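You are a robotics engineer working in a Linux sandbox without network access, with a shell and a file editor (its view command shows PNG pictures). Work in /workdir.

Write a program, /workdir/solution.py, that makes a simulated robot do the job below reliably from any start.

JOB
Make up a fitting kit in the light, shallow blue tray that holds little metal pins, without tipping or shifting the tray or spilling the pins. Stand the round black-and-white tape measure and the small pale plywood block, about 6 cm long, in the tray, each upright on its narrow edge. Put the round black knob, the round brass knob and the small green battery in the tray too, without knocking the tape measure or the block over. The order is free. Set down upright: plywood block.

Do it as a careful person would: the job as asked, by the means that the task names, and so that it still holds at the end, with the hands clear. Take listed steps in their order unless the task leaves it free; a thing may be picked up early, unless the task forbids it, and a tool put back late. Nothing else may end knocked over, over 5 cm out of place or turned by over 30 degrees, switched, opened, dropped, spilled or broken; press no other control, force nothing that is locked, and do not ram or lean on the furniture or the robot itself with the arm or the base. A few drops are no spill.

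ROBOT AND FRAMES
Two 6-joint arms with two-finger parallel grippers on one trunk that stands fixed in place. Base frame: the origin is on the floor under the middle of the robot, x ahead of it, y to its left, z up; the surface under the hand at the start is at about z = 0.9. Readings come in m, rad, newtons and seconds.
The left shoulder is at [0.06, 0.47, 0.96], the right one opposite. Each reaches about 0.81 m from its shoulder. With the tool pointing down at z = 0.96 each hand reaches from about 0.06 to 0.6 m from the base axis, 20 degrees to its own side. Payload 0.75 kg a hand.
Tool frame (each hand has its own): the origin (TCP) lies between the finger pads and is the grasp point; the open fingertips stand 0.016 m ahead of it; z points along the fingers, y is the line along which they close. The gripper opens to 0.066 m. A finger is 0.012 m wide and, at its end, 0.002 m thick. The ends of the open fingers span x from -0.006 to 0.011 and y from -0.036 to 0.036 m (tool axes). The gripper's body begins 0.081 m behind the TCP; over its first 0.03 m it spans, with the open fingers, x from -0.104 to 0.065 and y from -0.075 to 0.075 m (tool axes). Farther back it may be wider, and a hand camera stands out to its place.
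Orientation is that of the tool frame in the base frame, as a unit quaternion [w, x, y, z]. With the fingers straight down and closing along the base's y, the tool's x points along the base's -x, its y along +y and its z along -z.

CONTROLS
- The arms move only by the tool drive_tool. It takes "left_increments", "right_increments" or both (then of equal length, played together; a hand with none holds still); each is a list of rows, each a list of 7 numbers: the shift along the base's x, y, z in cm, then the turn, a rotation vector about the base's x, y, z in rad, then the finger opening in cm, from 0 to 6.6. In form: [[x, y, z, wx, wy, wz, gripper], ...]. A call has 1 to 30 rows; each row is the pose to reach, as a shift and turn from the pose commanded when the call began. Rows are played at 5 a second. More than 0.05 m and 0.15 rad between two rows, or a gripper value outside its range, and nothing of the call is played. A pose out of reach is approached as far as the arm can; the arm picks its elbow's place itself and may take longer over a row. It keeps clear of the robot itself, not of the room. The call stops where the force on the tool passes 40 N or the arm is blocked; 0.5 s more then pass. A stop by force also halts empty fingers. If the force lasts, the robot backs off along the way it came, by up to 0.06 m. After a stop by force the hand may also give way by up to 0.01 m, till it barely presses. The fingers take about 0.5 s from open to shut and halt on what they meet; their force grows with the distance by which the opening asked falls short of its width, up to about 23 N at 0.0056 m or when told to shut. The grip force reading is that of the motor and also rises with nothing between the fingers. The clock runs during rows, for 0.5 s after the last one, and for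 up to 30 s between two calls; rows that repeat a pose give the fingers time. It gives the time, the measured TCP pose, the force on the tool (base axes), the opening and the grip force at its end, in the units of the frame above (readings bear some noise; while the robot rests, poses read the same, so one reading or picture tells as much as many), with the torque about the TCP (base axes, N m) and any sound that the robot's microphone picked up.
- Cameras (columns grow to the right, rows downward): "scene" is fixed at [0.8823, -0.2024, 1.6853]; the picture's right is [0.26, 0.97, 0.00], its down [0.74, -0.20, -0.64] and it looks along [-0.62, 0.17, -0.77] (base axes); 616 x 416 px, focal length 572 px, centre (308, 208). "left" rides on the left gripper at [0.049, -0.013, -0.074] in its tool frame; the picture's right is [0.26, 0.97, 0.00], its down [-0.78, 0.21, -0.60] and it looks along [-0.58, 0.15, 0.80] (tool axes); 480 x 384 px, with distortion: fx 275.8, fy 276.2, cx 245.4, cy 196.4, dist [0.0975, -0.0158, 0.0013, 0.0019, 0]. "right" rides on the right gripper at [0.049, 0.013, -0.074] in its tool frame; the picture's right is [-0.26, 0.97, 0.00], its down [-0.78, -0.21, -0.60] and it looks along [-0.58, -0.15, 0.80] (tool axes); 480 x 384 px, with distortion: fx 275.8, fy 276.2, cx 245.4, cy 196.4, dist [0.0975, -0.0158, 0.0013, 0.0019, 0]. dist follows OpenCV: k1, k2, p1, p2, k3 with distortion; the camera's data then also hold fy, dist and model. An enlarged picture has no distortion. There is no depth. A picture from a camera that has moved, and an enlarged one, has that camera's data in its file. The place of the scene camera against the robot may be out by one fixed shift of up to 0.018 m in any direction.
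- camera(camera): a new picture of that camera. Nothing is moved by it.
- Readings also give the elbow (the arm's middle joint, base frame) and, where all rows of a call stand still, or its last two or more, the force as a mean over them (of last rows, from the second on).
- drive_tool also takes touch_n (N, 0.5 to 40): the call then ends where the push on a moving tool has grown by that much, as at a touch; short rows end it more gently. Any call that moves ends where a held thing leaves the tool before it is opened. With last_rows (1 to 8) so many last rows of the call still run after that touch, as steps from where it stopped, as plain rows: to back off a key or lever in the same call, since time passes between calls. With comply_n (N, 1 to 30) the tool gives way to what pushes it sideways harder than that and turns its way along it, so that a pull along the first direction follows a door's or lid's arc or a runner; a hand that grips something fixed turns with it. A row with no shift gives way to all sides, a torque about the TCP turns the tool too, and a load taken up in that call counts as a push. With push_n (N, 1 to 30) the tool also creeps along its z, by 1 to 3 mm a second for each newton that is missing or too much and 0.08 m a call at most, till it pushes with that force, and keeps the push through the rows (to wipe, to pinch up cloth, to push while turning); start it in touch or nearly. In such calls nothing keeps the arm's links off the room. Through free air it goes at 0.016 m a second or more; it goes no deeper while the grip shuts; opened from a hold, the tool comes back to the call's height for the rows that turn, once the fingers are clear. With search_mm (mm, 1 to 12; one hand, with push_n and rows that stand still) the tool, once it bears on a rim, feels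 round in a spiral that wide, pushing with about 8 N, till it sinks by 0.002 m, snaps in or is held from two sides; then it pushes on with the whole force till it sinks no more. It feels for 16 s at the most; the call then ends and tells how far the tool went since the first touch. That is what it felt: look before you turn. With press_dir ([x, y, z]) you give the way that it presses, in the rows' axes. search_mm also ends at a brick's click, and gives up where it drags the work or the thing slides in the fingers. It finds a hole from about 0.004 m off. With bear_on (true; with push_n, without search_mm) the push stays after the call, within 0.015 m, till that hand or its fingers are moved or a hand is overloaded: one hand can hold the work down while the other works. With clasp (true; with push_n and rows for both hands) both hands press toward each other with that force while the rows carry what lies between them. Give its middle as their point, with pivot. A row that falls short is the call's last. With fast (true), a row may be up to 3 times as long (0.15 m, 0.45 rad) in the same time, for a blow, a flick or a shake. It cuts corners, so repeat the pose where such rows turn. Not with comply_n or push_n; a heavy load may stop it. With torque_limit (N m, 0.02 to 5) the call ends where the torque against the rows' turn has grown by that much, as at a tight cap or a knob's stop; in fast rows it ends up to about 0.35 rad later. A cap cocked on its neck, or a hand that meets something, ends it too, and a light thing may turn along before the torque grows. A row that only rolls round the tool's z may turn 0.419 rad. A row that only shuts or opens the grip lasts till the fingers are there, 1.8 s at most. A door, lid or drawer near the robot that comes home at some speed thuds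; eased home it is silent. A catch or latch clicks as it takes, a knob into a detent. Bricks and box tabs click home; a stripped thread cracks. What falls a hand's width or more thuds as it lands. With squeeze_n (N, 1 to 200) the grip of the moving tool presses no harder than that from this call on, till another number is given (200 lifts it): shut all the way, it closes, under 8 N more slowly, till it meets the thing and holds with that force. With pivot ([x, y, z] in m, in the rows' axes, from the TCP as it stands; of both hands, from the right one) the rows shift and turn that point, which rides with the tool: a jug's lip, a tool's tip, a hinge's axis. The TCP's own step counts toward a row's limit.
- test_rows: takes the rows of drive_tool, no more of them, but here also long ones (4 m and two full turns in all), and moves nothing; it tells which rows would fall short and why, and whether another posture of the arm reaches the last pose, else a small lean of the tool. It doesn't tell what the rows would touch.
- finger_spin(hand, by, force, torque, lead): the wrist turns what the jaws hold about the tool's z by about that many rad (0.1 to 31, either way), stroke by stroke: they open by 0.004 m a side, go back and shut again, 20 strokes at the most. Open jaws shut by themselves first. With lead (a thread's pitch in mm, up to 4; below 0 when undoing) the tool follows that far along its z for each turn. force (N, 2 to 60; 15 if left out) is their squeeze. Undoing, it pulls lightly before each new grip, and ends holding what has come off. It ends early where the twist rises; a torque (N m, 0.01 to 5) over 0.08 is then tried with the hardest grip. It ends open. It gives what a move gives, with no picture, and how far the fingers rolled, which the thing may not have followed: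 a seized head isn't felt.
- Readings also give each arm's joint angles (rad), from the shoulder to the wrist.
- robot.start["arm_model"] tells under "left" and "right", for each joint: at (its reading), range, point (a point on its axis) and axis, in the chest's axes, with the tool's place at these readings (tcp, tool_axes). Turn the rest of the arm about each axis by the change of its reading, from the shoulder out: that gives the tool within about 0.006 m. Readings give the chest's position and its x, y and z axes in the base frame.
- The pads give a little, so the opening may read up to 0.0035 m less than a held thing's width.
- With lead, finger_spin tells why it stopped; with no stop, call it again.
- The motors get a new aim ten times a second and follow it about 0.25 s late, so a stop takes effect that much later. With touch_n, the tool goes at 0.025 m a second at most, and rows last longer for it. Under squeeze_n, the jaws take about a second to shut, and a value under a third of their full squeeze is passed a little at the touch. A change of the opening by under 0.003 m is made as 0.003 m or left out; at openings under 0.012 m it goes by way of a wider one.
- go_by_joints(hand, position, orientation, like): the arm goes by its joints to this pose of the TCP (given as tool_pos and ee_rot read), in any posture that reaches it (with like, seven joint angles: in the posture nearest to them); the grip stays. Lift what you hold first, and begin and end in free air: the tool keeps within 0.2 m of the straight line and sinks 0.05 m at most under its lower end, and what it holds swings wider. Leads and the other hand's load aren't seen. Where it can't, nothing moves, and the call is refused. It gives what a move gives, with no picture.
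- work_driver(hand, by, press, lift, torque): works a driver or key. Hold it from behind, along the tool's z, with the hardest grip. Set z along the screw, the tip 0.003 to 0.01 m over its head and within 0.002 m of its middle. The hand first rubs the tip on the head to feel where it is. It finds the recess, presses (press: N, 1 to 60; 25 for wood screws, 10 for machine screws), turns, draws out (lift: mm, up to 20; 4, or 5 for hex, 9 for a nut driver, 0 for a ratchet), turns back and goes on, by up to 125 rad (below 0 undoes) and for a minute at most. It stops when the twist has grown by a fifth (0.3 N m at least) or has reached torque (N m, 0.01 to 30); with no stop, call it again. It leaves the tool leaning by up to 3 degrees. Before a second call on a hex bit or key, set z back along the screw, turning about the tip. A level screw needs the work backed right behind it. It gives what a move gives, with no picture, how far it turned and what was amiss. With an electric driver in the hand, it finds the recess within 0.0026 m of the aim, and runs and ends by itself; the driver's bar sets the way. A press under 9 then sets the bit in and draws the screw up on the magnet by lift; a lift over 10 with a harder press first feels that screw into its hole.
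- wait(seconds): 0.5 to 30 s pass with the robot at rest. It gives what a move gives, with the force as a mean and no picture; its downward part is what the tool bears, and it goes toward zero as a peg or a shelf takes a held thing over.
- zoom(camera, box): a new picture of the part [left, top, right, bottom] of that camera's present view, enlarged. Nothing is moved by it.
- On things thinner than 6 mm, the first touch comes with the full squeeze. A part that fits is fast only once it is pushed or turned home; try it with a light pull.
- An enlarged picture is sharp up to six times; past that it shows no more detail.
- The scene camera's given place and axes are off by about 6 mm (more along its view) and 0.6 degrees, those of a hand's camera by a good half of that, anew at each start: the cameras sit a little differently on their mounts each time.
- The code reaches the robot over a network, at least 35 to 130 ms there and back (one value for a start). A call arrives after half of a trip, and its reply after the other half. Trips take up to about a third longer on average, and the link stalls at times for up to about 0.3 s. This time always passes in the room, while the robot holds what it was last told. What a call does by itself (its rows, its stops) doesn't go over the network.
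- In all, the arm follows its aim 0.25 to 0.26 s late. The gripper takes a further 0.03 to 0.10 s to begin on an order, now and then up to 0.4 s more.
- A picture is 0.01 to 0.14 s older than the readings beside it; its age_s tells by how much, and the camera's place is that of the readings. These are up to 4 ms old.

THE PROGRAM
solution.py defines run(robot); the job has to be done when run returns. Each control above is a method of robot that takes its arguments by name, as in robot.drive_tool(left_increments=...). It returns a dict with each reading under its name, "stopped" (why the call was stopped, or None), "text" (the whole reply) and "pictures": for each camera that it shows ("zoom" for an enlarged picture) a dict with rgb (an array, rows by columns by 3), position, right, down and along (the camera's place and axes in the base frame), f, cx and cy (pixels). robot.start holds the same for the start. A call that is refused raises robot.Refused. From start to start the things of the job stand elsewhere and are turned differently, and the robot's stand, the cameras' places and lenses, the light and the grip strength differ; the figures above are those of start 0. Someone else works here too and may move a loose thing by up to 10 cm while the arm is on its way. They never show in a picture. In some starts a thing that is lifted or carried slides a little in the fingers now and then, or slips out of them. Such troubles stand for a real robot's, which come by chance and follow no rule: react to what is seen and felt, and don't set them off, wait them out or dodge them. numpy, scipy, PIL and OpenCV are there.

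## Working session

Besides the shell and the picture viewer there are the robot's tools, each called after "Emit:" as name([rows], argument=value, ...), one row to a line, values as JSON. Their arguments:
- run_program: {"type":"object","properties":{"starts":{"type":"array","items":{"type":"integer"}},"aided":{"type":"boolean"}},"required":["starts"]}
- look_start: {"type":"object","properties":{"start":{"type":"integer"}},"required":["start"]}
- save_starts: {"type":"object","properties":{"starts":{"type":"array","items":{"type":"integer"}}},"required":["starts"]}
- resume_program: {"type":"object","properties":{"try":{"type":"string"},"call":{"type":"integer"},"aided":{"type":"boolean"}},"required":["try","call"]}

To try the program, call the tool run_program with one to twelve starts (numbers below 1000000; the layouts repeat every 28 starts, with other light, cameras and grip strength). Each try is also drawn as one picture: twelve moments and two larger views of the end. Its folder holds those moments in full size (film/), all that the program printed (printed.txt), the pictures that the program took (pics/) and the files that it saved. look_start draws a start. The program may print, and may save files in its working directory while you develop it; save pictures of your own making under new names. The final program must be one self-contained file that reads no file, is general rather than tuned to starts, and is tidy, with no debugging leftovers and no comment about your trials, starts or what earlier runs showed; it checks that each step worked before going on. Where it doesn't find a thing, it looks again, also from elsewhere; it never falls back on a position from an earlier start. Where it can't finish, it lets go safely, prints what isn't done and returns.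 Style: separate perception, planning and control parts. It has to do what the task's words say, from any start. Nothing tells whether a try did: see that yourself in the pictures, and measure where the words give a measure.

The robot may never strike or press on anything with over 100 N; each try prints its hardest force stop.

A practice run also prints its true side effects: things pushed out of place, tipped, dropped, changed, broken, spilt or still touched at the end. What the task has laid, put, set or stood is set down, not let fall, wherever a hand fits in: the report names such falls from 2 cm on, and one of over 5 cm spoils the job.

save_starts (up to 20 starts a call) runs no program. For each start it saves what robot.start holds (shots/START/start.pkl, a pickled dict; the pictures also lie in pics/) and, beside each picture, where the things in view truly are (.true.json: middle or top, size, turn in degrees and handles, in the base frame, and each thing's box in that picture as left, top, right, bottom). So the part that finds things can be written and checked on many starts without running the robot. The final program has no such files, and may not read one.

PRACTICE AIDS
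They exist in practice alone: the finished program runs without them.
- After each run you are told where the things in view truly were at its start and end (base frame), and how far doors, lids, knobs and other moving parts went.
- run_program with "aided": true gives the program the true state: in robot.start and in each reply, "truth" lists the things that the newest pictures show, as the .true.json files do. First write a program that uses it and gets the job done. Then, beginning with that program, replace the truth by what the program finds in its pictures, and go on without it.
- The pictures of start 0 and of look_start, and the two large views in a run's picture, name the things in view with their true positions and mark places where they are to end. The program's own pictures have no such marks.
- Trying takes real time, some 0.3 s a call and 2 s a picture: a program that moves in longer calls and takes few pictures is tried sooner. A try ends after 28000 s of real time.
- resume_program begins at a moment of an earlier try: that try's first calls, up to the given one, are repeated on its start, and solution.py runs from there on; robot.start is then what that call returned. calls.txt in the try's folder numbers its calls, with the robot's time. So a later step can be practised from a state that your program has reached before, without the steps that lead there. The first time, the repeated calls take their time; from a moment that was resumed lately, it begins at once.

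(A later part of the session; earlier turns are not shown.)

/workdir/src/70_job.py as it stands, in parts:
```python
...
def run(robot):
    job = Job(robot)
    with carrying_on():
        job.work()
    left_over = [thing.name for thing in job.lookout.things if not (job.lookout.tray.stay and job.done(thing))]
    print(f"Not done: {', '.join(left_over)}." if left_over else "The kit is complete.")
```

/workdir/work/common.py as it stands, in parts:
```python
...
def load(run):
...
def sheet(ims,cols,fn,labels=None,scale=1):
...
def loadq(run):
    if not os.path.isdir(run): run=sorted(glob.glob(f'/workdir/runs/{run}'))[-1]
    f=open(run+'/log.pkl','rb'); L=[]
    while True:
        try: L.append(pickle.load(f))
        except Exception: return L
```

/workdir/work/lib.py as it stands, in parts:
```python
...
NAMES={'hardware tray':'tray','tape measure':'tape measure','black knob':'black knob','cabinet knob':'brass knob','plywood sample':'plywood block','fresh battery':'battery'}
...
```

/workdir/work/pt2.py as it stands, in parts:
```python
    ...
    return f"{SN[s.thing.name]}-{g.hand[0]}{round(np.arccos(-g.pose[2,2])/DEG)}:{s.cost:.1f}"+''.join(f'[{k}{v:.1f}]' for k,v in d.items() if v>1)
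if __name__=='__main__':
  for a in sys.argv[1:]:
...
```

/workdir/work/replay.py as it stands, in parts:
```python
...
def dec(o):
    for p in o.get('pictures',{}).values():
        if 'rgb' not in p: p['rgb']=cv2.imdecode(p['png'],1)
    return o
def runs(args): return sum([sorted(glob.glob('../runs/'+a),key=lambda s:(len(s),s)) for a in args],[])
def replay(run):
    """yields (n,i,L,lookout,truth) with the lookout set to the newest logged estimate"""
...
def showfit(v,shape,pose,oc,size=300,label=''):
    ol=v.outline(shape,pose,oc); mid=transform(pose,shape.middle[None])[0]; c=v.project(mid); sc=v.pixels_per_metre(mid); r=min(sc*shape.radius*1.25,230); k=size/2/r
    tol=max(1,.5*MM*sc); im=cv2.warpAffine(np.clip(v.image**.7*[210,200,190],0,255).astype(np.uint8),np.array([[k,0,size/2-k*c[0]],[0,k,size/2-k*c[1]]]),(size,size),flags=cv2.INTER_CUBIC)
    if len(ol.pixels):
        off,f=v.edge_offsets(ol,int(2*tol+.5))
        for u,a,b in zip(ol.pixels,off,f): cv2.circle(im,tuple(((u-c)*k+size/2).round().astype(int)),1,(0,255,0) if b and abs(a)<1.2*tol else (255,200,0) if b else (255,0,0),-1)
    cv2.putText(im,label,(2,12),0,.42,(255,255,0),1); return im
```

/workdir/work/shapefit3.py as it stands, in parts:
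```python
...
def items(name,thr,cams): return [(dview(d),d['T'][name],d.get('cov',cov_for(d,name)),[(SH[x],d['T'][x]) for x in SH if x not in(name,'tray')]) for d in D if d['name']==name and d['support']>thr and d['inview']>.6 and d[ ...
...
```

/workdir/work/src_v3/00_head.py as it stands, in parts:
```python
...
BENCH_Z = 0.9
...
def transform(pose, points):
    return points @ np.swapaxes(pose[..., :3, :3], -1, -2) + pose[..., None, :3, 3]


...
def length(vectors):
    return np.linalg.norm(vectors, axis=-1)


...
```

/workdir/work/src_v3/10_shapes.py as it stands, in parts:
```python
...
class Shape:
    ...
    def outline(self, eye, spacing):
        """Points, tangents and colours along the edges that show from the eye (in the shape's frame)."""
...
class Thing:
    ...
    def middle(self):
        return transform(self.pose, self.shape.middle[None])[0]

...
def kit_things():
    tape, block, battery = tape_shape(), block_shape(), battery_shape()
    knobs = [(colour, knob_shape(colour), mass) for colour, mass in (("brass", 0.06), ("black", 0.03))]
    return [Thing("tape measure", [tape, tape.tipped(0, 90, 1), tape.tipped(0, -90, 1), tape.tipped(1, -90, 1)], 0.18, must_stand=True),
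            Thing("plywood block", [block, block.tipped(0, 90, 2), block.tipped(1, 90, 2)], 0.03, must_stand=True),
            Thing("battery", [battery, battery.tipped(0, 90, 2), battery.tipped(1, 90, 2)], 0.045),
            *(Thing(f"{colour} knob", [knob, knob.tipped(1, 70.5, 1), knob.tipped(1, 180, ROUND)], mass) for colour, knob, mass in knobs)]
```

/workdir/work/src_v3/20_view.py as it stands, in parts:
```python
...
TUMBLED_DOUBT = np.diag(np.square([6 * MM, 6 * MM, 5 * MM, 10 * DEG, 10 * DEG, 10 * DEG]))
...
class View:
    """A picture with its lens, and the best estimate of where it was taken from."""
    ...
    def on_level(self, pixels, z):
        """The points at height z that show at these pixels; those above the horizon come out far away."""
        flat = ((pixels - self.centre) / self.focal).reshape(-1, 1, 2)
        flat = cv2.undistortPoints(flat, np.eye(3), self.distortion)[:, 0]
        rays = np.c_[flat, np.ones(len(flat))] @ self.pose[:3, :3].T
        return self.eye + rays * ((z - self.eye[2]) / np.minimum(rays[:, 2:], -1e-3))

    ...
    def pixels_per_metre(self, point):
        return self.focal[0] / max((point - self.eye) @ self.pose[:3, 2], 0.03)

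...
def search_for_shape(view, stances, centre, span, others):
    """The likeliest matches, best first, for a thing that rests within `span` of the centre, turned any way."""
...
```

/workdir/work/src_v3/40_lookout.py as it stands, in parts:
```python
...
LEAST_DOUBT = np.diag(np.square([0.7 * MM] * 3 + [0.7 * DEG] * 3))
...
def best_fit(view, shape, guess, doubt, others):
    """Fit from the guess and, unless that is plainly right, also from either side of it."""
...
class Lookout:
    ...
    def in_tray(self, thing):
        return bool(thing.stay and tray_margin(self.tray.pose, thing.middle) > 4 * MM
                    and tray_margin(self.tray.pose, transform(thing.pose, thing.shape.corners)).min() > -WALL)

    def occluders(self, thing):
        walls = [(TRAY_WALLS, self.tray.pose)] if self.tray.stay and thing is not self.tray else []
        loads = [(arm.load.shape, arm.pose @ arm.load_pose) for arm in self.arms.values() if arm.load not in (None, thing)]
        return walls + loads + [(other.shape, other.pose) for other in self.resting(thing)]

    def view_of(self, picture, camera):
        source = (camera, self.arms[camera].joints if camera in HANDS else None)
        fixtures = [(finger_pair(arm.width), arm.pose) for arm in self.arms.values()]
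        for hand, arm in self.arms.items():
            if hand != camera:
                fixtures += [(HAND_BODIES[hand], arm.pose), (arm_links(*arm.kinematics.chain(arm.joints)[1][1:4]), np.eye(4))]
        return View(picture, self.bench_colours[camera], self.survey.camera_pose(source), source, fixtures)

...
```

```bash
cd /workdir/work && python summ.py '013_*' | cut -c1-220; python ana.py ../runs/013_start122 0 130 truth,transfer,track,search,confirm | grep -v "confirm \(tray\|tape\|batt\|brass\|black\)" | cut -c1-220 | head -40
```

```text
013_start122 -plys61 #66:search(ply,False,0) 
   #75 blk r45 c[1.6,1.6,1.3,1.3,0.9] -plys80 -plys87 #92:search(ply,False,0) -plyl98 #98:search(ply,True,0) 
   #103 blk r40 c[1.4,1.6,1.2,1.2,0.9] -plys108 -plys115 #120:search(ply,False,0) 
   #131 blk r40 c[1.3,1.7,1.2,1.3,0.8] -plys136 -plys143 #148:search(ply,False,0) 
   #159 blk r40 c[1.4,1.5,1.2,1.3,0.9] -plys164 -blkr170 w30.2 drop[0 0 0]t0>0 -plys205 #210:search(ply,False,0) 
   #221 bat l15 c[1.5,1.2,1.2,0.9] -plys227 -plyl227 w24.8 drop[0 0 1]t1>1 -plys273 #278:search(ply,True,0) 
   #284 brs r20 c[0.4,0.7] -plys289 
   #302 brs r20 c[0.4,0.7] -plys307 w29.2 drop[0 0 0]t0>1 -plys350 #355:search(ply,True,0) 
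   #361 tape r30 c[2.0,5.7] -plys373 #378:search(ply,False,0) -plyl383 #383:search(ply,True,0) 
   #387 tape r30 c[2.1,5.0] -plys392 -plys399 #404:search(ply,True,1) 
   #410 tape r30 c[1.1] 
   #428 tape r30 c[0.9] -plys440 #445:search(ply,False,1) -plyr450 #450:search(ply,True,0) 
   #454 tape r30 c[2.1,5.3] -plys459 -plys466 #471:search(ply,True,0) 
   #477 tape r30 c[2.0,7.5] -plys489 #494:search(ply,False,0) -plyr499 #499:search(ply,False,0) -plyr501 #501:search(ply,True,2) 
   #505 ply l40 STOPOVER c[2.0,7.5] -plys510 -plyl510 -plys517 #519:search(ply,True,0) 
   #525 ply l25 c[0.2,106.1] w16.9 drop[ 0 -1 0]t0>1
013_start123 -blks64 #69:search(blk,True,1) 
   #72 brs r5 c[1.0,1.0,0.8,2.7,1.6] #73:BRS[51,91,-3,0,70] -brss79 -brsr79 -brss86 #89:search(brs,True,1) 
   #93 brs r5 c[4.6,1.2,0.8,2.6,1.8] w30.0 drop[-1 0 1]t70>70 #132:BRS[2,-1,-2,0,0] 
   #146 blk r25 c[1.5,0.8,2.8,2.3] -blkr155 -blkr158 #163:BLK[1,3,0,0,3] w0.0 #167:slide[36,488,109]t0 
   #177 blk r25 c[1.6,0.8,3.7,2.2] #179:slide[-16,-489,-99]t0 -blkr186 #187:slide[18,0,-40]t0 -blkr189 #192:slide[2,0,-43]t0 w0.0 #198:slide[35,491,110]t0 
   #208 blk r25 c[1.5,0.8,2.8,2.1] #210:slide[-15,-490,-99]t0 -blkr217 #218:slide[19,-2,-40]t0 -blkr220 #223:slide[0,1,-43]t0 w0.0 #229:slide[30,491,106]t0 
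   #239 blk r25 c[1.5,0.8,3.1,2.1] #241:slide[-11,-490,-98]t0 -blkr248 #249:slide[16,-1,-40]t0 -blkr251 #254:slide[0,0,-42]t0 w0.0 #260:slide[32,495,110]t0 -blks267 #272:search(blk,True,1) 
   #275 blk r25 c[1.5,0.8,3.1,2.1] #277:slide[-24,-491,-103]t0 -blkr284 #285:slide[20,-1,-37]t0 #291:slide[0,-1,-42]t0 w0.0 #297:slide[3,501,103]t70 -blks304 #309:search(blk,False,1) #310:slide[-54,-504,-92]t70 -blkr311 
   #315 blk r30 c[1.1,0.8,2.1,3.6] #316:slide[29,-503,-110]t70 #324:slide[-20,-2,-38]t70 #328:slide[-2,1,-12]t70 #329:slide[0,0,-30]t70 w30.0 drop[0 0 0]t70>70 #355:BLK[-1,5,0,0,0] #356:BLK[-2,2,0,0,0] 
   #369 bat l0 c[0.8,1.4,12.3] w25.1 drop[0 0 0]t1>1 
   #423 tape r35 c[1.2,10.4] #439:TAPE[2,0,1,0,0] w31.5 drop[0 0 0]t1>1 
   #480 ply l5 c[9.5] w16.7 drop[0 0 0]t0>0
013_start144 
   #48 blk l45 c[3.3,5.5,1.6,1.6,4.0] #58:BLK[13,97,-3,0,70] -blks60 -blkl60 -blks69 #71:search(blk,True,1) 
   #74 blk l40 c[5.9,5.9,1.6,1.7,4.1] w30.4 drop[0 0 0]t75>75 #117:BLK[2,1,-2,0,7] 
   #131 brs r25 STOPOVER c[5.2,1.7,1.6,3.9] w28.7 drop[0 0 0]t0>1 
   #183 brs l30 c[2.2,1.7,1.6,3.9] w28.4 drop[-1 0 0]t5>5 #226:BRS[0,-1,-1,0,-5] 
   #241 bat l25 c[1.6,1.6,3.9] w24.8 drop[0 0 0]t0>0 
   #295 ply l45 c[1.8,4.0] w16.8 drop[0 0 0]t0>0 
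   #348 tape r0 STOPOVER c[3.9] w31.7 drop[0 0 0]t0>0 
   #401 tape l30 c[0.8] w31.7 drop[0 0 0]t0>0
#13 search tray True (0, array([426.9,  11.6, 900. ]))
#17 search tape measure True (0, array([ 445.5, -215.9,  900. ]))
#21 search plywood block True (0, array([321.3,  15. , 900. ]))
#24 search battery True (0, array([326.9, 283.7, 900. ]))
#25 search brass knob True (0, array([ 446.4, -432.3,  900. ]))
#26 search black knob True (0, array([ 325.6, -239.7,  900. ]))
#61 confirm plywood block scene False
#61 confirm plywood block None None
#66 search plywood block False (0, array([320.7,  13.4, 900. ]))
#69 track None moved ['plywood block'] tray[-1.  -1.7  0.1] tape[ 0.8 -2.6  0. ] ply?[-121.3 -160.5   -0. ] bat[-0.1 -1.4 -0. ] brs[ 0.4 -3.5 -0. ] blk[ 0.  -2.9 -0. ]
#71 confirm plywood block left True
#75 TRANSFER black knob right into src [ 325.  -241.8  900. ] tgt [487.4  24.4 903.4] 19 lean 45
#80 confirm plywood block scene False
#80 confirm plywood block right None
#83 track right moved ['plywood block'] tray[-1.7 -1.4  0.3] tape[-0.9 -2.1 -0.1] ply?[-194.6 -152.1   -5.7] bat[-0.2 -1.  -0. ] brs[-1.7 -3.  -0. ] blk[-1.9 -2.1 -0.1]
#87 confirm plywood block scene False
#87 confirm plywood block None None
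#92 search plywood block False (0, array([247.4,  21.9, 894.3]))
#95 track None moved [] tray[-1.7 -1.4  0.3] tape[-0.9 -2.1 -0.1] ply?[-194.6 -152.1   -5.7] bat[-0.1 -1.  -0. ] brs[-1.7 -2.9 -0. ] blk[-1.8 -2.1 -0.2]
#98 confirm plywood block left False
#98 search plywood block True (0, array([269.4,  56.7, 887.7]))
#103 TRANSFER black knob right into src [ 323.3 -240.9  899.8] tgt [486.8  24.9 903.4] 26 lean 40
#108 confirm plywood block scene False
#108 confirm plywood block right None
#111 track right moved ['plywood block'] tray[-1.7 -1.   0.4] tape[-0.7 -1.5 -0. ] ply?[-173.5 -117.6   -6.6] bat[-0.3 -0.5 -0. ] brs[-1.5 -2.1 -0. ] blk[-1.6 -1.4 -0.2]
#115 confirm plywood block scene False
#115 confirm plywood block None None
#120 search plywood block False (0, array([268.5,  56.4, 893.3]))
#123 track None moved [] tray[-1.7 -0.9  0.4] tape[-0.7 -1.5 -0. ] ply?[-173.5 -117.6   -6.7] bat[-0.2 -0.5 -0. ] brs[-1.4 -2.1 -0. ] blk[-1.5 -1.4 -0.2]
#126 confirm plywood block left True
```

```bash
cd /workdir/work && cat pics.py; python ana.py ../runs/013_start122 0 22 pic | cut -c1-100 | paste - - ; python pics.py ../runs/013_start122 3 5 18 19 20 21 71 98 450 519
```

```text
from common import *
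import sys
L=[x for x in load(sys.argv[1]) if x[0]!='note']
ids=[]
for a in sys.argv[3:]:
    if '-' in a: p,q=a.split('-'); ids+=list(range(int(p),int(q)+1))
    else: ids.append(int(a))
ims=[];lab=[]
for i in ids:
    if i<len(L):
        for c,p in L[i][2].get('pictures',{}).items(): ims.append(p['rgb']); lab.append(f'{i} {c}')
sheet(ims,int(sys.argv[2]),'p.png',lab,scale=min(1,1850/(int(sys.argv[2])*max(i.shape[1] for i in ims))))
#3 zoom {'camera': 'scene', 'box': [261, 173, 550, 368], '_real': 0.8878893852233887}	#4 zoom {'camera': 'scene', 'box': [336, 167, 616, 356], '_real': 0.8060762882232666}
#5 zoom {'camera': 'scene', 'box': [76, 180, 374, 381], '_real': 0.7565538883209229}	#6 zoom {'camera': 'scene', 'box': [344, 160, 616, 344], '_real': 0.6703369617462158}
#7 zoom {'camera': 'scene', 'box': [0, 187, 307, 394], '_real': 0.7370169162750244}	#8 zoom {'camera': 'scene', 'box': [281, 190, 616, 416], '_real': 0.6679482460021973}
#9 zoom {'camera': 'scene', 'box': [387, 261, 616, 416], '_real': 0.5352144241333008}	#10 zoom {'camera': 'scene', 'box': [42, 179, 392, 416], '_real': 0.43308591842651367}
#11 zoom {'camera': 'scene', 'box': [373, 252, 616, 416], '_real': 0.8815696239471436}	#12 zoom {'camera': 'scene', 'box': [0, 292, 184, 416], '_real': 0.4966607093811035}
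#13 zoom {'camera': 'scene', 'box': [297, 214, 536, 376], '_real': 1.1009674072265625}	#14 zoom {'camera': 'scene', 'box': [186, 250, 328, 346], '_real': 2.4944779872894287}
#15 zoom {'camera': 'scene', 'box': [186, 250, 328, 346], '_real': 1.0220832824707031}	#16 zoom {'camera': 'scene', 'box': [187, 249, 329, 345], '_real': 1.005216360092163}
#17 zoom {'camera': 'scene', 'box': [187, 249, 328, 344], '_real': 1.250422716140747}	#18 zoom {'camera': 'scene', 'box': [453, 239, 573, 320], '_real': 2.66859769821167}
#19 zoom {'camera': 'scene', 'box': [0, 187, 112, 263], '_real': 0.9258401393890381}	#20 zoom {'camera': 'scene', 'box': [329, 195, 441, 271], '_real': 0.992152214050293}
#21 zoom {'camera': 'scene', 'box': [32, 269, 159, 355], '_real': 0.7853002548217773}	#22 zoom {'camera': 'scene', 'box': [494, 188, 606, 264], '_real': 1.774472951889038}
```

View /workdir/work/p.png

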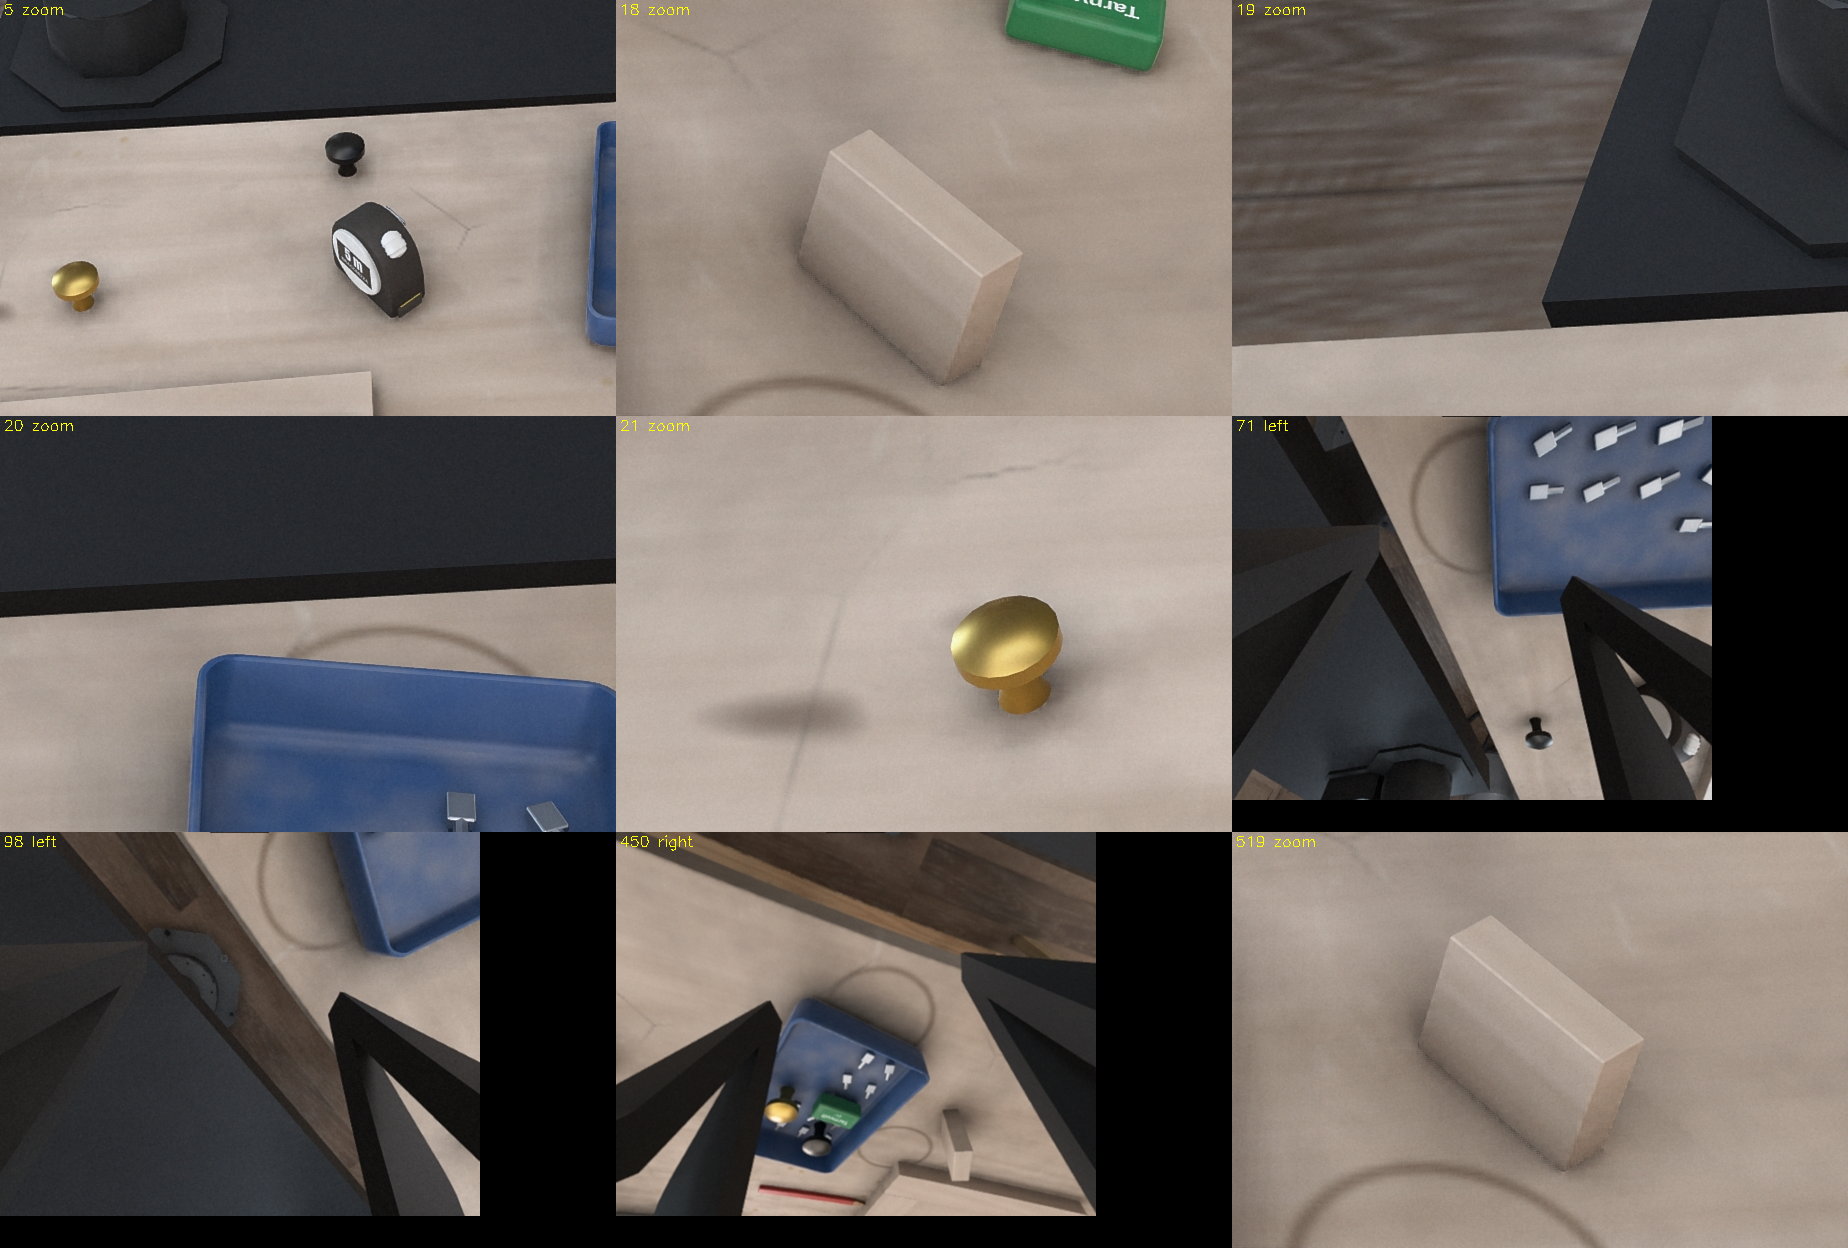

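```bash
cd /workdir/work && python ana.py ../runs/013_start123 0 316 truth,transfer,track,search,confirm | grep -v "confirm \(tray\|tape\|batt\|brass\|ply\)" | sed -e 's/tray\[.*brs[^]]*\]//' | cut -c1-160 | head -70;  python pics.py ../runs/013_start123 3 64 69 155 158 159 311
```

```text
#14 search tray True (0, array([369.3,   4.9, 900. ]))
#18 search tape measure True (0, array([ 502.4, -113.6,  900. ]))
#19 search plywood block True (0, array([375.2, 201. , 900. ]))
#23 search battery True (0, array([475.5, 365.1, 900. ]))
#24 search brass knob True (0, array([ 391.2, -374.9,  900. ]))
#26 search black knob True (0, array([ 259.8, -120.8,  900. ]))
#64 confirm black knob scene False
#64 confirm black knob None None
#69 search black knob True (1, array([ 273.8, -119.7,  899.2]))
#69 track None moved ['black knob']  blk1[-3.2 -4.7 -0.8]
#72 TRANSFER brass knob right into src [ 408.8 -369.8  900. ] tgt [358.4 -41.5 903.2] -171 lean 5
#73 TRUE brass knob [ 454. -281.  913.  172.   70.] d [ 51.  91.  -3. 325.  70.]
#80 confirm black knob scene True
#80 confirm black knob right None
#80 track right moved ['brass knob']  blk1[-4.4 -5.7 -1.9]
#89 search brass knob True (1, array([ 456.8, -279.3,  898.7]))
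#90 confirm black knob scene True
#90 confirm black knob None None
#90 track None moved ['brass knob']  blk1[-5.3 -6.3 -2.7]
#93 TRANSFER brass knob right into src [ 458.3 -280.   898.8] tgt [357.3 -38.9 903.2] -179 lean 5
#101 confirm black knob scene True
#101 confirm black knob right None
#101 track right moved []  blk1[-9.2 -6.1 -3.4]
#109 TRUE brass knob [ 454. -281.  913.  173.   70.] d [0. 0. 0. 1. 0.]
#110 TRUE brass knob [ 455. -280.  964.  173.   70.] d [ 1.  1. 51.  0.  0.]
#113 TRUE brass knob [ 456. -279.  971.  173.   70.] d [1. 1. 7. 0. 0.]
#114 TRUE brass knob [359. -39. 971. 115.  70.] d [-97. 240.   0. -58.   0.]
#122 confirm black knob scene None
#122 confirm black knob right None
#122 track right moved [] tray[-2.3 -0.   0.4] tape[ 1.   1.3 -0.3] ply[-3.4  1.3 -0.1] bat[-2.8  2.6 -0. ] blk1[-8.8 -6.2 -3.4]
#123 TRUE brass knob [360. -39. 961. 115.  70.] d [  1.   0. -10.   0.   0.]
#124 TRUE brass knob [361. -40. 934. 115.  70.] d [  1.  -1. -27.   0.   0.]
#127 TRUE brass knob [360. -38. 929. 115.  70.] d [-1.  2. -5.  0.  0.]
#128 TRUE brass knob [359. -38. 920. 114.  70.] d [-1.  0. -9. -1.  0.]
#129 TRUE brass knob [360. -39. 919. 114.  70.] d [ 1. -1. -1.  0.  0.]
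#130 TRUE tray [390.  11. 917. -89.   0.] d [0. 1. 0. 0. 0.]
#130 TRUE brass knob [361. -38. 918. 114.  70.] d [ 1.  1. -1.  0.  0.]
#131 TRUE brass knob [360. -38. 919. 114.  70.] d [-1.  0.  1.  0.  0.]
#132 TRUE brass knob [362. -39. 917. 112.  70.] d [ 2. -1. -2. -2.  0.]
#143 confirm black knob scene True
#143 confirm black knob None None
#143 track None moved []  blk1[-10.3  -7.   -4. ]
#146 TRANSFER black knob right into src [ 267.7 -119.4  897. ] tgt [421.8  15.6 903.4] -174 lean 25
#155 confirm black knob scene True
#155 confirm black knob right False
#155 track right moved []  blk1[-10.9  -7.5  -4.5]
#158 confirm black knob scene True
#158 confirm black knob right False
#163 TRUE black knob [ 278. -112.  916.  -42.    3.] d [  1.   3.   0. -10.   3.]
#164 TRUE black knob [ 277. -112.  916.  -40.    0.] d [-1.  0.  0.  2. -3.]
#174 confirm black knob scene True
#174 confirm black knob None None
#174 track None moved []  blk1[-11.5 -10.7  -5. ]
#177 TRANSFER black knob right into src [ 266.5 -120.1  896. ] tgt [422.   15.7 903.4] -175 lean 25
#186 confirm black knob scene True
#186 confirm black knob right False
#186 track right moved []  blk1[-11.2 -10.4  -4.8]
#189 confirm black knob scene True
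#189 confirm black knob right False
#194 TRUE black knob [ 278. -110.  916.  -45.    2.] d [ 1.  2.  0. -5.  2.]
#195 TRUE black knob [ 278. -110.  916.  -45.    0.] d [ 0.  0.  0.  0. -2.]
#205 confirm black knob scene True
#205 confirm black knob None None
#205 track None moved []  blk1[-11.6 -11.7  -4.5]
#208 TRANSFER black knob right into src [ 267.3 -119.1  896.5] tgt [421.6  16.  903.4] -175 lean 25
#217 confirm black knob scene True
#217 confirm black knob right False
#217 track right moved []  blk1[-11.3 -11.4  -4.3]
#220 confirm black knob scene True
#220 confirm black knob right False
```

View /workdir/work/p.png

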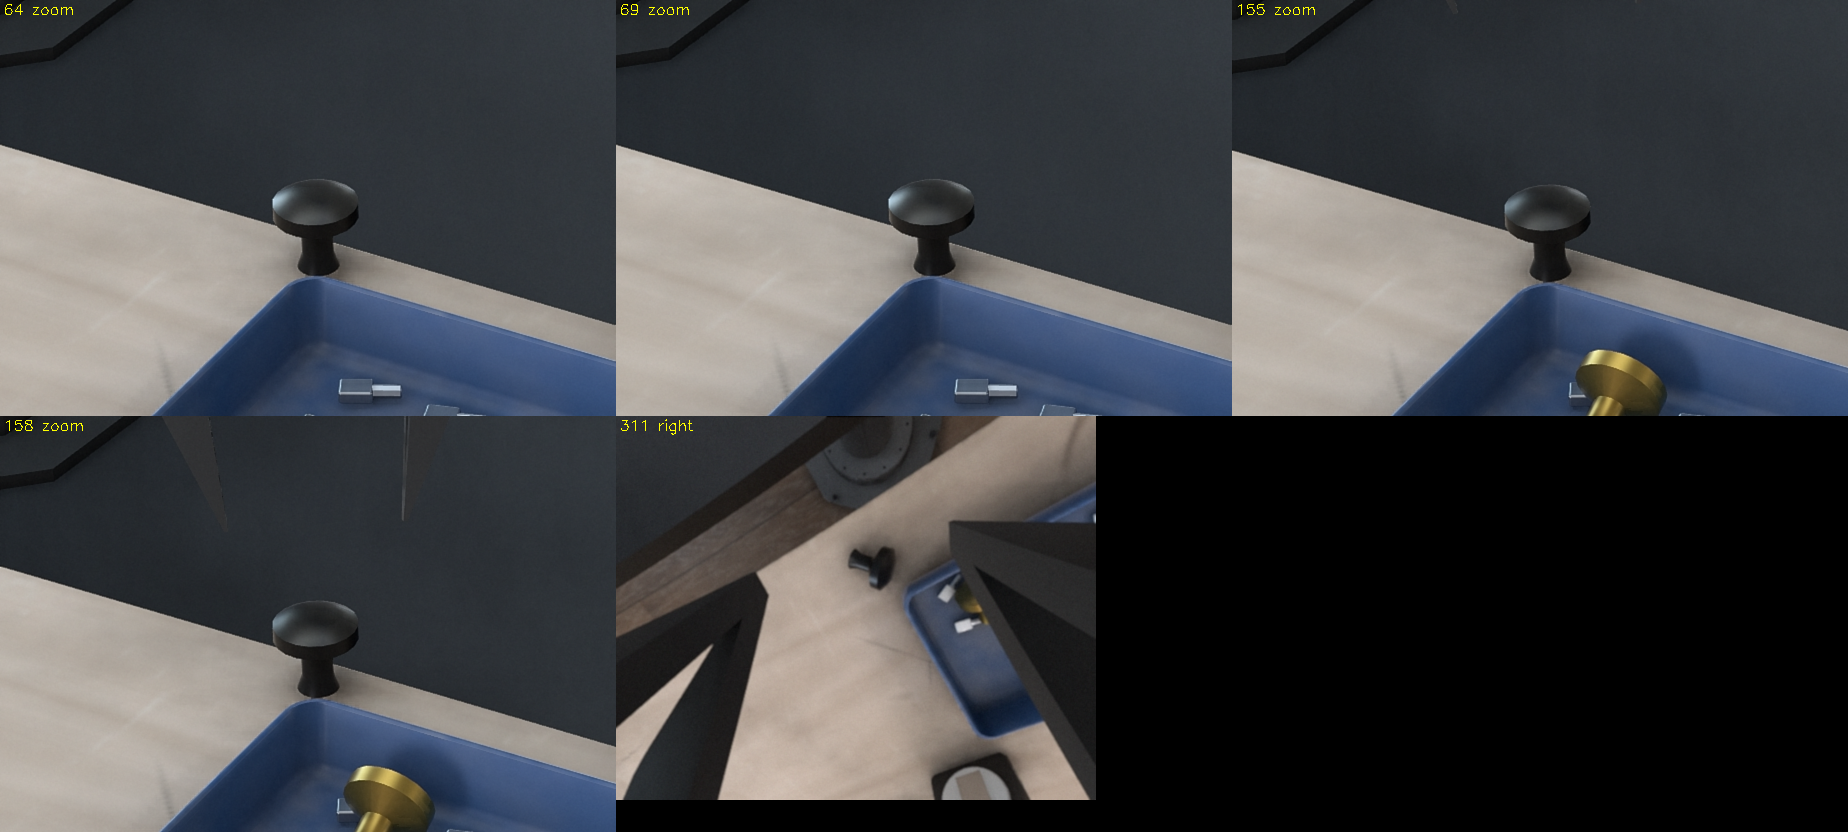

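```bash
cd /workdir/work && cat common.py; cat replay.py; cat mkviews.py; du -sh ../runs/011_start46/log.pkl; python - <<'EOF'
from lib import *
L=loadq('../runs/013_start123')
for name,k,o in L[100:140]:
    if name=='zoom': print(o.keys()); print([t for t in o['truth'] if t['name'] in NAMES][:2]); print({a:b for a,b in o['pictures']['zoom'].items() if a!='png'}); break
EOF
free -g; df -h /workdir | tail -1
```

```text
import json,pickle,numpy as np,os
def truth(s):
    out=[]
    for c in ('scene','left','right'):
        for t in json.load(open(f'/workdir/shots/{s}/pics/000_{c}.true.json'))['things']:
            key=(t['name'],tuple(t.get('centre',t.get('top'))),'top' in t)
            if key not in [k for k,_ in out]: out.append((key,t))
    return [t for _,t in out]
def start(s): return pickle.load(open(f'/workdir/shots/{s}/start.pkl','rb'))
def allstarts(): return sorted(int(x) for x in os.listdir('/workdir/shots'))
import cv2,glob
def load(run):
    if not os.path.isdir(run): run=f'/workdir/runs/{run}'
    f=open(run+'/log.pkl','rb'); L=[]
    while True:
        try: n,k,o=pickle.load(f)
        except Exception: break
        for c,p in o.get('pictures',{}).items(): p['rgb']=cv2.imdecode(p.pop('png'),1)
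        L.append((n,k,o))
    return L
def sheet(ims,cols,fn,labels=None,scale=1):
    h=max(i.shape[0] for i in ims);w=max(i.shape[1] for i in ims)
    W=np.zeros((h*((len(ims)+cols-1)//cols),w*cols,3),np.uint8)
    for n,i in enumerate(ims):
        if i.ndim==2: i=np.dstack([i]*3)
        i=np.ascontiguousarray(i).copy()
        if labels: cv2.putText(i,str(labels[n]),(3,14),0,.5,(255,255,0),1)
        W[n//cols*h:n//cols*h+i.shape[0],n%cols*w:n%cols*w+i.shape[1]]=i
    if scale!=1: W=cv2.resize(W,None,fx=scale,fy=scale,interpolation=cv2.INTER_AREA)
    cv2.imwrite('/workdir/work/'+fn,W[...,::-1])
def loadq(run):
    if not os.path.isdir(run): run=sorted(glob.glob(f'/workdir/runs/{run}'))[-1]
    f=open(run+'/log.pkl','rb'); L=[]
    while True:
        try: L.append(pickle.load(f))
        except Exception: return L
from lib import *
class Fake:
    def __init__(s,st): s.start=st; s.queue=[]
    def camera(s,**k): return s.queue.pop(0)
    def zoom(s,**k): return s.queue.pop(0)
def dec(o):
    for p in o.get('pictures',{}).values():
        if 'rgb' not in p: p['rgb']=cv2.imdecode(p['png'],1)
    return o
def runs(args): return sum([sorted(glob.glob('../runs/'+a),key=lambda s:(len(s),s)) for a in args],[])
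def replay(run):
    """yields (n,i,L,lookout,truth) with the lookout set to the newest logged estimate"""
    L=loadq(run)
    if len(L)<150: return
    r=Fake(dec(L[0][2])); job=Job(r); lk=job.lookout; sv=job.survey; n=-1; T={}; ready=False; by={t.name:t for t in [lk.tray]+lk.things}; lk.by=by; lk.job=job
    for i,(name,k,o) in enumerate(L):
        n+=name!='note'
        for x in o.get('truth',[]):
            if x['name'] in NAMES and 'centre' in x: T[NAMES[x['name']]]=x
        if name=='drive_tool':
            for a in job.arms.values(): a.read(o)
        if name=='note' and k['tag']=='track':
            ready=True; sv.errors=k['errors'].copy(); sv.mounts=dict(k['mounts']); lk.finger_support=dict.fromkeys(HANDS,2)
            for t in by.values(): t.stay=None
            for a,(s,P,c) in k['est'].items(): by[a].shape=by[a].stances[s]; by[a].stay=Stay(P,P,None,c)
            lk.off=(lk.tray.pose-tpose(T['tray']))[:3,3] if 'tray' in T else np.zeros(3)
        if name=='note' and k['tag']=='transfer': cur=k
        if name=='note' and k['tag']=='open':
            a=job.arms[k['hand']]
            if k['to']==0: a.load=by[cur['name']]; a.load.stay=None; a.load_pose=inverse(cur['grip']); lk.grip=cur['grip']
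            else: a.load=None
        if ready: yield n,i,L,lk,T
def showfit(v,shape,pose,oc,size=300,label=''):
    ol=v.outline(shape,pose,oc); mid=transform(pose,shape.middle[None])[0]; c=v.project(mid); sc=v.pixels_per_metre(mid); r=min(sc*shape.radius*1.25,230); k=size/2/r
    tol=max(1,.5*MM*sc); im=cv2.warpAffine(np.clip(v.image**.7*[210,200,190],0,255).astype(np.uint8),np.array([[k,0,size/2-k*c[0]],[0,k,size/2-k*c[1]]]),(size,size),flags=cv2.INTER_CUBIC)
    if len(ol.pixels):
        off,f=v.edge_offsets(ol,int(2*tol+.5))
        for u,a,b in zip(ol.pixels,off,f): cv2.circle(im,tuple(((u-c)*k+size/2).round().astype(int)),1,(0,255,0) if b and abs(a)<1.2*tol else (255,200,0) if b else (255,0,0),-1)
    cv2.putText(im,label,(2,12),0,.42,(255,255,0),1); return im
# dataset of all 005 pictures with first camera estimates
from lib import *
SH={'tray':tray_shape(),'tape measure':tape_shape((35,32,11,13.5,2.5,35,-35,24.5,15.5,31,0,0,19,62,14)),'black knob':knob_shape('black'),'brass knob':knob_shape('brass'),'plywood block':block_shape(),'battery':battery_shape()}
def pair(w):
    return Shape([Part(q.corners/MM+[0,s*w/2/MM,0],q.colour) for s in (-1,1) for q in finger_shape(s).parts])
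D=[]
for run in sorted(glob.glob('../runs/005_*')):
    L=load(run); T=truths(L[0][2]); last=L[0][2]; mount={}; cnt={'left':0,'right':0}; corr={}
    bc={c:bench(L[0][2]['pictures'][c]) for c in ('scene',*HANDS)}
    for i,(n,k,o) in enumerate(L):
        if 'left_tool_pos' in o: last=o
        if n not in('camera','zoom'): continue
        T=dict(T); T.update(truths(o)); p=list(o['pictures'].values())[0]; c=k['camera']
        v=View(p,given(p),bc[c]); d=dict(run=run,i=i,cam=c,T=T,bc=bc[c],given=given(p))
        if c=='scene':
            if i>6: continue
            name=['tape measure','black knob','brass knob','plywood block','battery','tray'][i-1]
        else:
            R=toolpose(last,c); w=last[c+'_width']; nom=inverse(R)@given(p); F=pair(w)
            if c not in mount:
                v.pose=nom; m=fit_shape(v,F,np.eye(4),[.003]*3+[.004]*3,reach=.008); m=fit_shape(v,F,m.pose,[.003]*3+[.004]*3,reach=.002); mount[c]=inverse(m.pose)@nom
                0 and print(run,c,'mount',twist_between(nom,mount[c])*[1e3,1e3,1e3,57,57,57],round(m.support,2),mount[c][:3,3]*1e3)
            v.pose=R@mount[c]; v.fixtures=[(F,R)]; j=cnt[c]; cnt[c]+=1
            name='tray' if j<21 else (['plywood block','battery'] if c=='left' else ['tape measure','black knob','brass knob'])[(j-21)//2]
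            if j>=21:
                name=min([x for x in T if x!='tray'],key=lambda x:length(T[x][:2,3]-R[:2,3]-.1*R[:2,2]))
            d.update(R=R,w=w,mount=mount[c],q=last[c+'_joint angles'],force=last[c+'_wrist_force'],torque=last[c+'_wrist_torque'])
        oth=[(SH[x],T[x]) for x in T if x not in(name,'tray')]
        S=scan_for_shape(v,SH[name],[twisted(T[name],np.array([0,0,0,0,0,a*DEG])) for a in (-6,-3,0,3,6)],.06); S.sort(key=lambda r:-r[0])
        if not S: continue
        sp=[.02,.02,.015,.08,.08,.08] if c!='scene' else [.01,.01,.001,.002,.002,.01]
        best=None
        if c!='scene':
            A=np.eye(6); A[:3,3:]=-cross_matrix(T[name][:3,3]-R[:3,3]); sp=A@np.diag(np.square([.008]*3+[.06]*3))@A.T
        for t in range(12):
            g=S[0][1] if t==0 or c=='scene' else twisted(T[name],np.random.multivariate_normal(np.zeros(6),sp)*.7)
            m=fit_shape(v,SH[name],g,sp,oth,reach=(.012 if t==0 else .03) if name=='tray' else .005 if t==0 else .015)
            m=fit_shape(v,SH[name],m.pose,sp,oth,reach=.008 if name=='tray' else .003)
            if best is None or m.support>best.support: best=m
            if m.support>.93 or c=='scene': break
        m=best; d['inview']=m.share_in_view
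        d.update(name=name,pose=T[name]@inverse(m.pose)@v.pose,support=m.support,png=cv2.imencode('.png',p['rgb'])[1],pic={a:b for a,b in p.items() if a!='rgb'})
        D.append(d)
    print([(d['name'][:3],round(d['support'],2)) for d in D if d['run']==run and d['support']<.8])
pickle.dump(D,open('views.pkl','wb'))
86M	../runs/011_start46/log.pkl
dict_keys(['stopped', 'text', '2.77 times; it has an f, cx and cy of its own', 'truth', 'pictures'])
[{'name': 'tape measure', 'centre': [0.517, -0.113, 0.933], 'size': [0.072, 0.032, 0.067], 'yaw': 91.0, 'tilt': 1, 'foot_top_z': [0.9, 0.967]}, {'name': 'hardware tray', 'top': [0.39, 0.01, 0.903], 'size': [0.176, 0.106], 'yaw': -91.0}]
{'position': array([1. , 0.4, 1.5]), 'right': array([-0.5,  0.9,  0. ]), 'down': array([ 0.5,  0.3, -0.8]), 'along': array([-0.7, -0.4, -0.6]), 'f': 1442.7, 'cx': 333.0, 'cy': 94.3, 'age_s': 0.093}
               total        used        free      shared  buff/cache   available
Mem:               3           0           3           0           0           3
Swap:              0           0           0
/dev/vda        252G  8.0G   74G  10% /
```

```bash
cd /workdir/work && mkdir -p ds && cat > mkds.py <<'EOF'
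import os; os.environ['OMP_NUM_THREADS']=os.environ['OPENBLAS_NUM_THREADS']='1'
from replay import *
cv2.setNumThreads(1)
def go(run):
    fn='ds/'+run.split('/')[-1]+'.pkl'
    if os.path.exists(fn): return
    rng=np.random.default_rng(0); out=[]; first=True
    def handle(lk,T,k,o,n):
        cam=k['camera']; p=list(dec(o)['pictures'].values())[0]; v=lk.view_of(p,cam); cands=[]
        centre=v.on_level(v.size[None]/2.,BENCH_Z)[0]
        for nm in ('plywood block','black knob','tape measure','battery','brass knob'):
            th=lk.by[nm]
            if nm not in T: continue
            oc=lk.occluders(th); true=np.array(T[nm]['centre'])+lk.off
            ok=th.stay and length(th.middle-true)<.007 and (T[nm].get('tilt',0)<20)==(th.shape is th.stances[0])
            if ok and v.pixels_per_metre(th.middle)*th.shape.radius>=20 and v.outline(th.shape,th.pose,oc).share_in_view>=.4:
                m=best_fit(v,th.shape,th.pose,LEAST_DOUBT*9,oc); cands.append((nm,th.stances.index(th.shape),'true',lk.in_tray(th),m,oc))
            if nm in ('plywood block','black knob') and length(centre-v.eye)<1.5 and rng.random()<.6:
                F=[m for m in search_for_shape(v,th.stances,centre,min(.13,300/v.pixels_per_metre(centre)),oc) if m.quality>.4]
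                far=[m for m in F if length(transform(m.pose,m.shape.middle[None])[0]-true)>.03][:2]
                near=[m for m in F if ok and m.shape is not th.shape and length(transform(m.pose,m.shape.middle[None])[0]-true)<=.03][:1]
                for lab,m in [('far',m) for m in far]+[('near',m) for m in near]:
                    m=best_fit(v,m.shape,m.pose,TUMBLED_DOUBT,oc)
                    if m.share_in_view>=.4 and m.quality>.45: cands.append((nm,th.stances.index(m.shape),lab,length(transform(m.pose,m.shape.middle[None])[0]-true),m,oc))
        p.pop('rgb')
        if cands: out.append(dict(run=run,n=n,cam=cam,pic=p,bc=lk.bench_colours[cam],pose=v.pose,fixtures=v.fixtures,cands=cands))
    for n,i,L,lk,T in replay(run):
        name,k,o=L[i]
        if first:
            first=False
            for j,(a,kk,oo) in enumerate([x for x in L if x[0]!='note'][:28]):
                if a=='zoom': handle(lk,T,kk,oo,j)
        if name in('zoom','camera') and not any(a.load for a in lk.job.arms.values()) and rng.random()<(.15 if name=='zoom' else .8): handle(lk,T,k,o,n)
    pickle.dump(out,open(fn,'wb')); print(run,len(out),flush=True)
if __name__=='__main__':
    import multiprocessing as mp
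    with mp.Pool(2) as P: P.map(go,runs(sys.argv[1:]),1)
EOF
nohup python mkds.py '013_*' '011_*' '009_*' > o1.txt 2>&1 &
sleep 420; cat o1.txt
```

```text
../runs/013_start123 66
../runs/013_start122 76
../runs/013_start144 55
../runs/011_start33 47
../runs/011_start37 44
../runs/011_start46 51
../runs/011_start48 43
../runs/011_start47 52
../runs/011_start50 51
../runs/011_start49 52
../runs/011_start51 50
../runs/011_start52 41
../runs/011_start53 45
../runs/011_start54 47
../runs/011_start55 47
../runs/009_start0 41
../runs/009_start1 41
```

```bash
cd /workdir/work && sleep 170; cat > ds.py <<'EOF'
from replay import *
TH={t.name:t for t in kit_things()}
def items(names,pat='*'):
    for fn in sorted(glob.glob(f'ds/{pat}.pkl')):
        for d in pickle.load(open(fn,'rb')):
            cs=[c for c in d['cands'] if c[0] in names]
            if cs:
                v=View(dict(d['pic'],rgb=cv2.imdecode(d['pic']['png'],1)),d['bc'],d['pose'],(d['cam'],None),d['fixtures'])
                for nm,st,lab,x,m,oc in cs: yield d,v,nm,TH[nm].stances[st],st,lab,x,m,oc
EOF
cat > d1.py <<'EOF'
from ds import *
import collections
R=collections.defaultdict(list); ims=[]
for d,v,nm,sh,st,lab,x,m,oc in items(TH):
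    kind='hand' if d['cam']!='scene' else 'close' if v.focal[0]>2200 else 'wide'
    R[nm,kind,lab+('T' if x is True else '')].append(m.quality)
    if nm=='plywood block' and (m.quality>.72 if lab=='far' else m.quality<.85 and lab=='true' and not x):
        ims.append((lab,m.quality,showfit(v,sh,m.pose,oc,230,f"{d['run'][8:11]}_{d['run'][17:]}#{d['n']} {lab} q{m.quality:.2f} v{m.share_in_view:.2f}")))
np.set_printoptions(precision=2)
for k in sorted(R): print(k,len(R[k]),np.percentile(R[k],[0,2,10,50,90,98,100]),'>.72:',(np.array(R[k])>.72).sum())
F=sorted([i for i in ims if i[0]=='far'],key=lambda i:-i[1]); Tr=sorted([i for i in ims if i[0]=='true'],key=lambda i:i[1])
sheet([i[2] for i in F[:24]+Tr[:16]],8,'p.png')
EOF
python d1.py
```

```text
('battery', 'close', 'true') 135 [0.9  0.93 0.99 1.   1.   1.   1.  ] >.72: 135
('battery', 'close', 'trueT') 72 [0.66 0.69 0.91 1.   1.   1.   1.  ] >.72: 70
('battery', 'hand', 'true') 49 [0.21 0.91 0.98 1.   1.   1.   1.  ] >.72: 48
('battery', 'hand', 'trueT') 20 [0.81 0.82 0.88 0.97 1.   1.   1.  ] >.72: 20
('battery', 'wide', 'true') 163 [0.89 0.91 0.97 1.   1.   1.   1.  ] >.72: 163
('battery', 'wide', 'trueT') 74 [0.73 0.78 0.92 1.   1.   1.   1.  ] >.72: 74
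('black knob', 'close', 'far') 9 [0.45 0.45 0.46 0.47 0.49 0.51 0.52] >.72: 0
('black knob', 'close', 'near') 103 [0.53 0.61 0.65 0.84 1.   1.   1.  ] >.72: 70
('black knob', 'close', 'true') 116 [0.9  0.93 0.97 0.99 1.   1.   1.  ] >.72: 116
('black knob', 'close', 'trueT') 85 [0.53 0.76 0.93 0.98 1.   1.   1.  ] >.72: 83
('black knob', 'hand', 'far') 78 [0.46 0.46 0.48 0.58 0.74 0.81 0.82] >.72: 10
('black knob', 'hand', 'near') 23 [0.5  0.51 0.53 0.76 0.94 0.96 0.96] >.72: 12
('black knob', 'hand', 'true') 62 [0.55 0.57 0.73 0.94 1.   1.   1.  ] >.72: 57
('black knob', 'hand', 'trueT') 14 [0.22 0.23 0.39 0.84 0.99 1.   1.  ] >.72: 10
('black knob', 'wide', 'far') 27 [0.48 0.49 0.49 0.57 0.69 0.76 0.77] >.72: 3
('black knob', 'wide', 'near') 73 [0.53 0.55 0.64 0.81 1.   1.   1.  ] >.72: 50
('black knob', 'wide', 'true') 166 [0.84 0.91 0.95 1.   1.   1.   1.  ] >.72: 166
('black knob', 'wide', 'trueT') 67 [0.45 0.75 0.9  0.96 0.99 1.   1.  ] >.72: 66
('brass knob', 'close', 'true') 99 [0.81 0.81 0.89 1.   1.   1.   1.  ] >.72: 99
('brass knob', 'close', 'trueT') 79 [0.16 0.56 0.74 0.95 0.99 0.99 1.  ] >.72: 71
('brass knob', 'hand', 'true') 81 [0.68 0.78 0.88 0.95 1.   1.   1.  ] >.72: 79
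('brass knob', 'hand', 'trueT') 8 [0.47 0.51 0.64 0.9  1.   1.   1.  ] >.72: 6
('brass knob', 'wide', 'true') 140 [0.8  0.83 0.93 1.   1.   1.   1.  ] >.72: 140
('brass knob', 'wide', 'trueT') 65 [0.61 0.78 0.84 0.94 0.99 1.   1.  ] >.72: 64
('plywood block', 'close', 'far') 231 [0.45 0.46 0.48 0.58 0.73 0.82 0.93] >.72: 28
('plywood block', 'close', 'near') 40 [0.52 0.52 0.56 0.74 0.88 0.94 0.98] >.72: 22
('plywood block', 'close', 'true') 80 [0.77 0.88 0.9  0.97 0.99 1.   1.  ] >.72: 80
('plywood block', 'close', 'trueT') 30 [0.89 0.91 0.96 1.   1.   1.   1.  ] >.72: 30
('plywood block', 'hand', 'far') 218 [0.47 0.56 0.66 0.84 0.95 0.99 1.  ] >.72: 181
('plywood block', 'hand', 'near') 6 [0.58 0.58 0.59 0.79 0.9  0.92 0.93] >.72: 3
('plywood block', 'hand', 'true') 53 [0.67 0.76 0.83 0.92 0.99 0.99 1.  ] >.72: 52
('plywood block', 'hand', 'trueT') 11 [0.78 0.79 0.81 0.97 1.   1.   1.  ] >.72: 11
('plywood block', 'wide', 'far') 249 [0.45 0.47 0.5  0.64 0.78 0.85 0.93] >.72: 59
('plywood block', 'wide', 'near') 46 [0.56 0.58 0.65 0.82 0.92 0.94 0.97] >.72: 35
('plywood block', 'wide', 'true') 229 [0.33 0.75 0.86 0.93 0.98 0.99 1.  ] >.72: 227
('plywood block', 'wide', 'trueT') 41 [0.88 0.91 0.94 0.99 1.   1.   1.  ] >.72: 41
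('tape measure', 'close', 'true') 144 [0.79 0.81 0.82 0.88 0.95 1.   1.  ] >.72: 144
('tape measure', 'close', 'trueT') 7 [0.66 0.67 0.71 0.84 0.91 0.92 0.93] >.72: 6
('tape measure', 'hand', 'true') 125 [0.   0.62 0.75 0.92 1.   1.   1.  ] >.72: 117
('tape measure', 'hand', 'trueT') 4 [0.79 0.79 0.79 0.82 0.85 0.86 0.86] >.72: 4
('tape measure', 'wide', 'true') 260 [0.72 0.77 0.85 0.92 1.   1.   1.  ] >.72: 260
('tape measure', 'wide', 'trueT') 32 [0.65 0.72 0.82 0.93 0.99 0.99 0.99] >.72: 31
```

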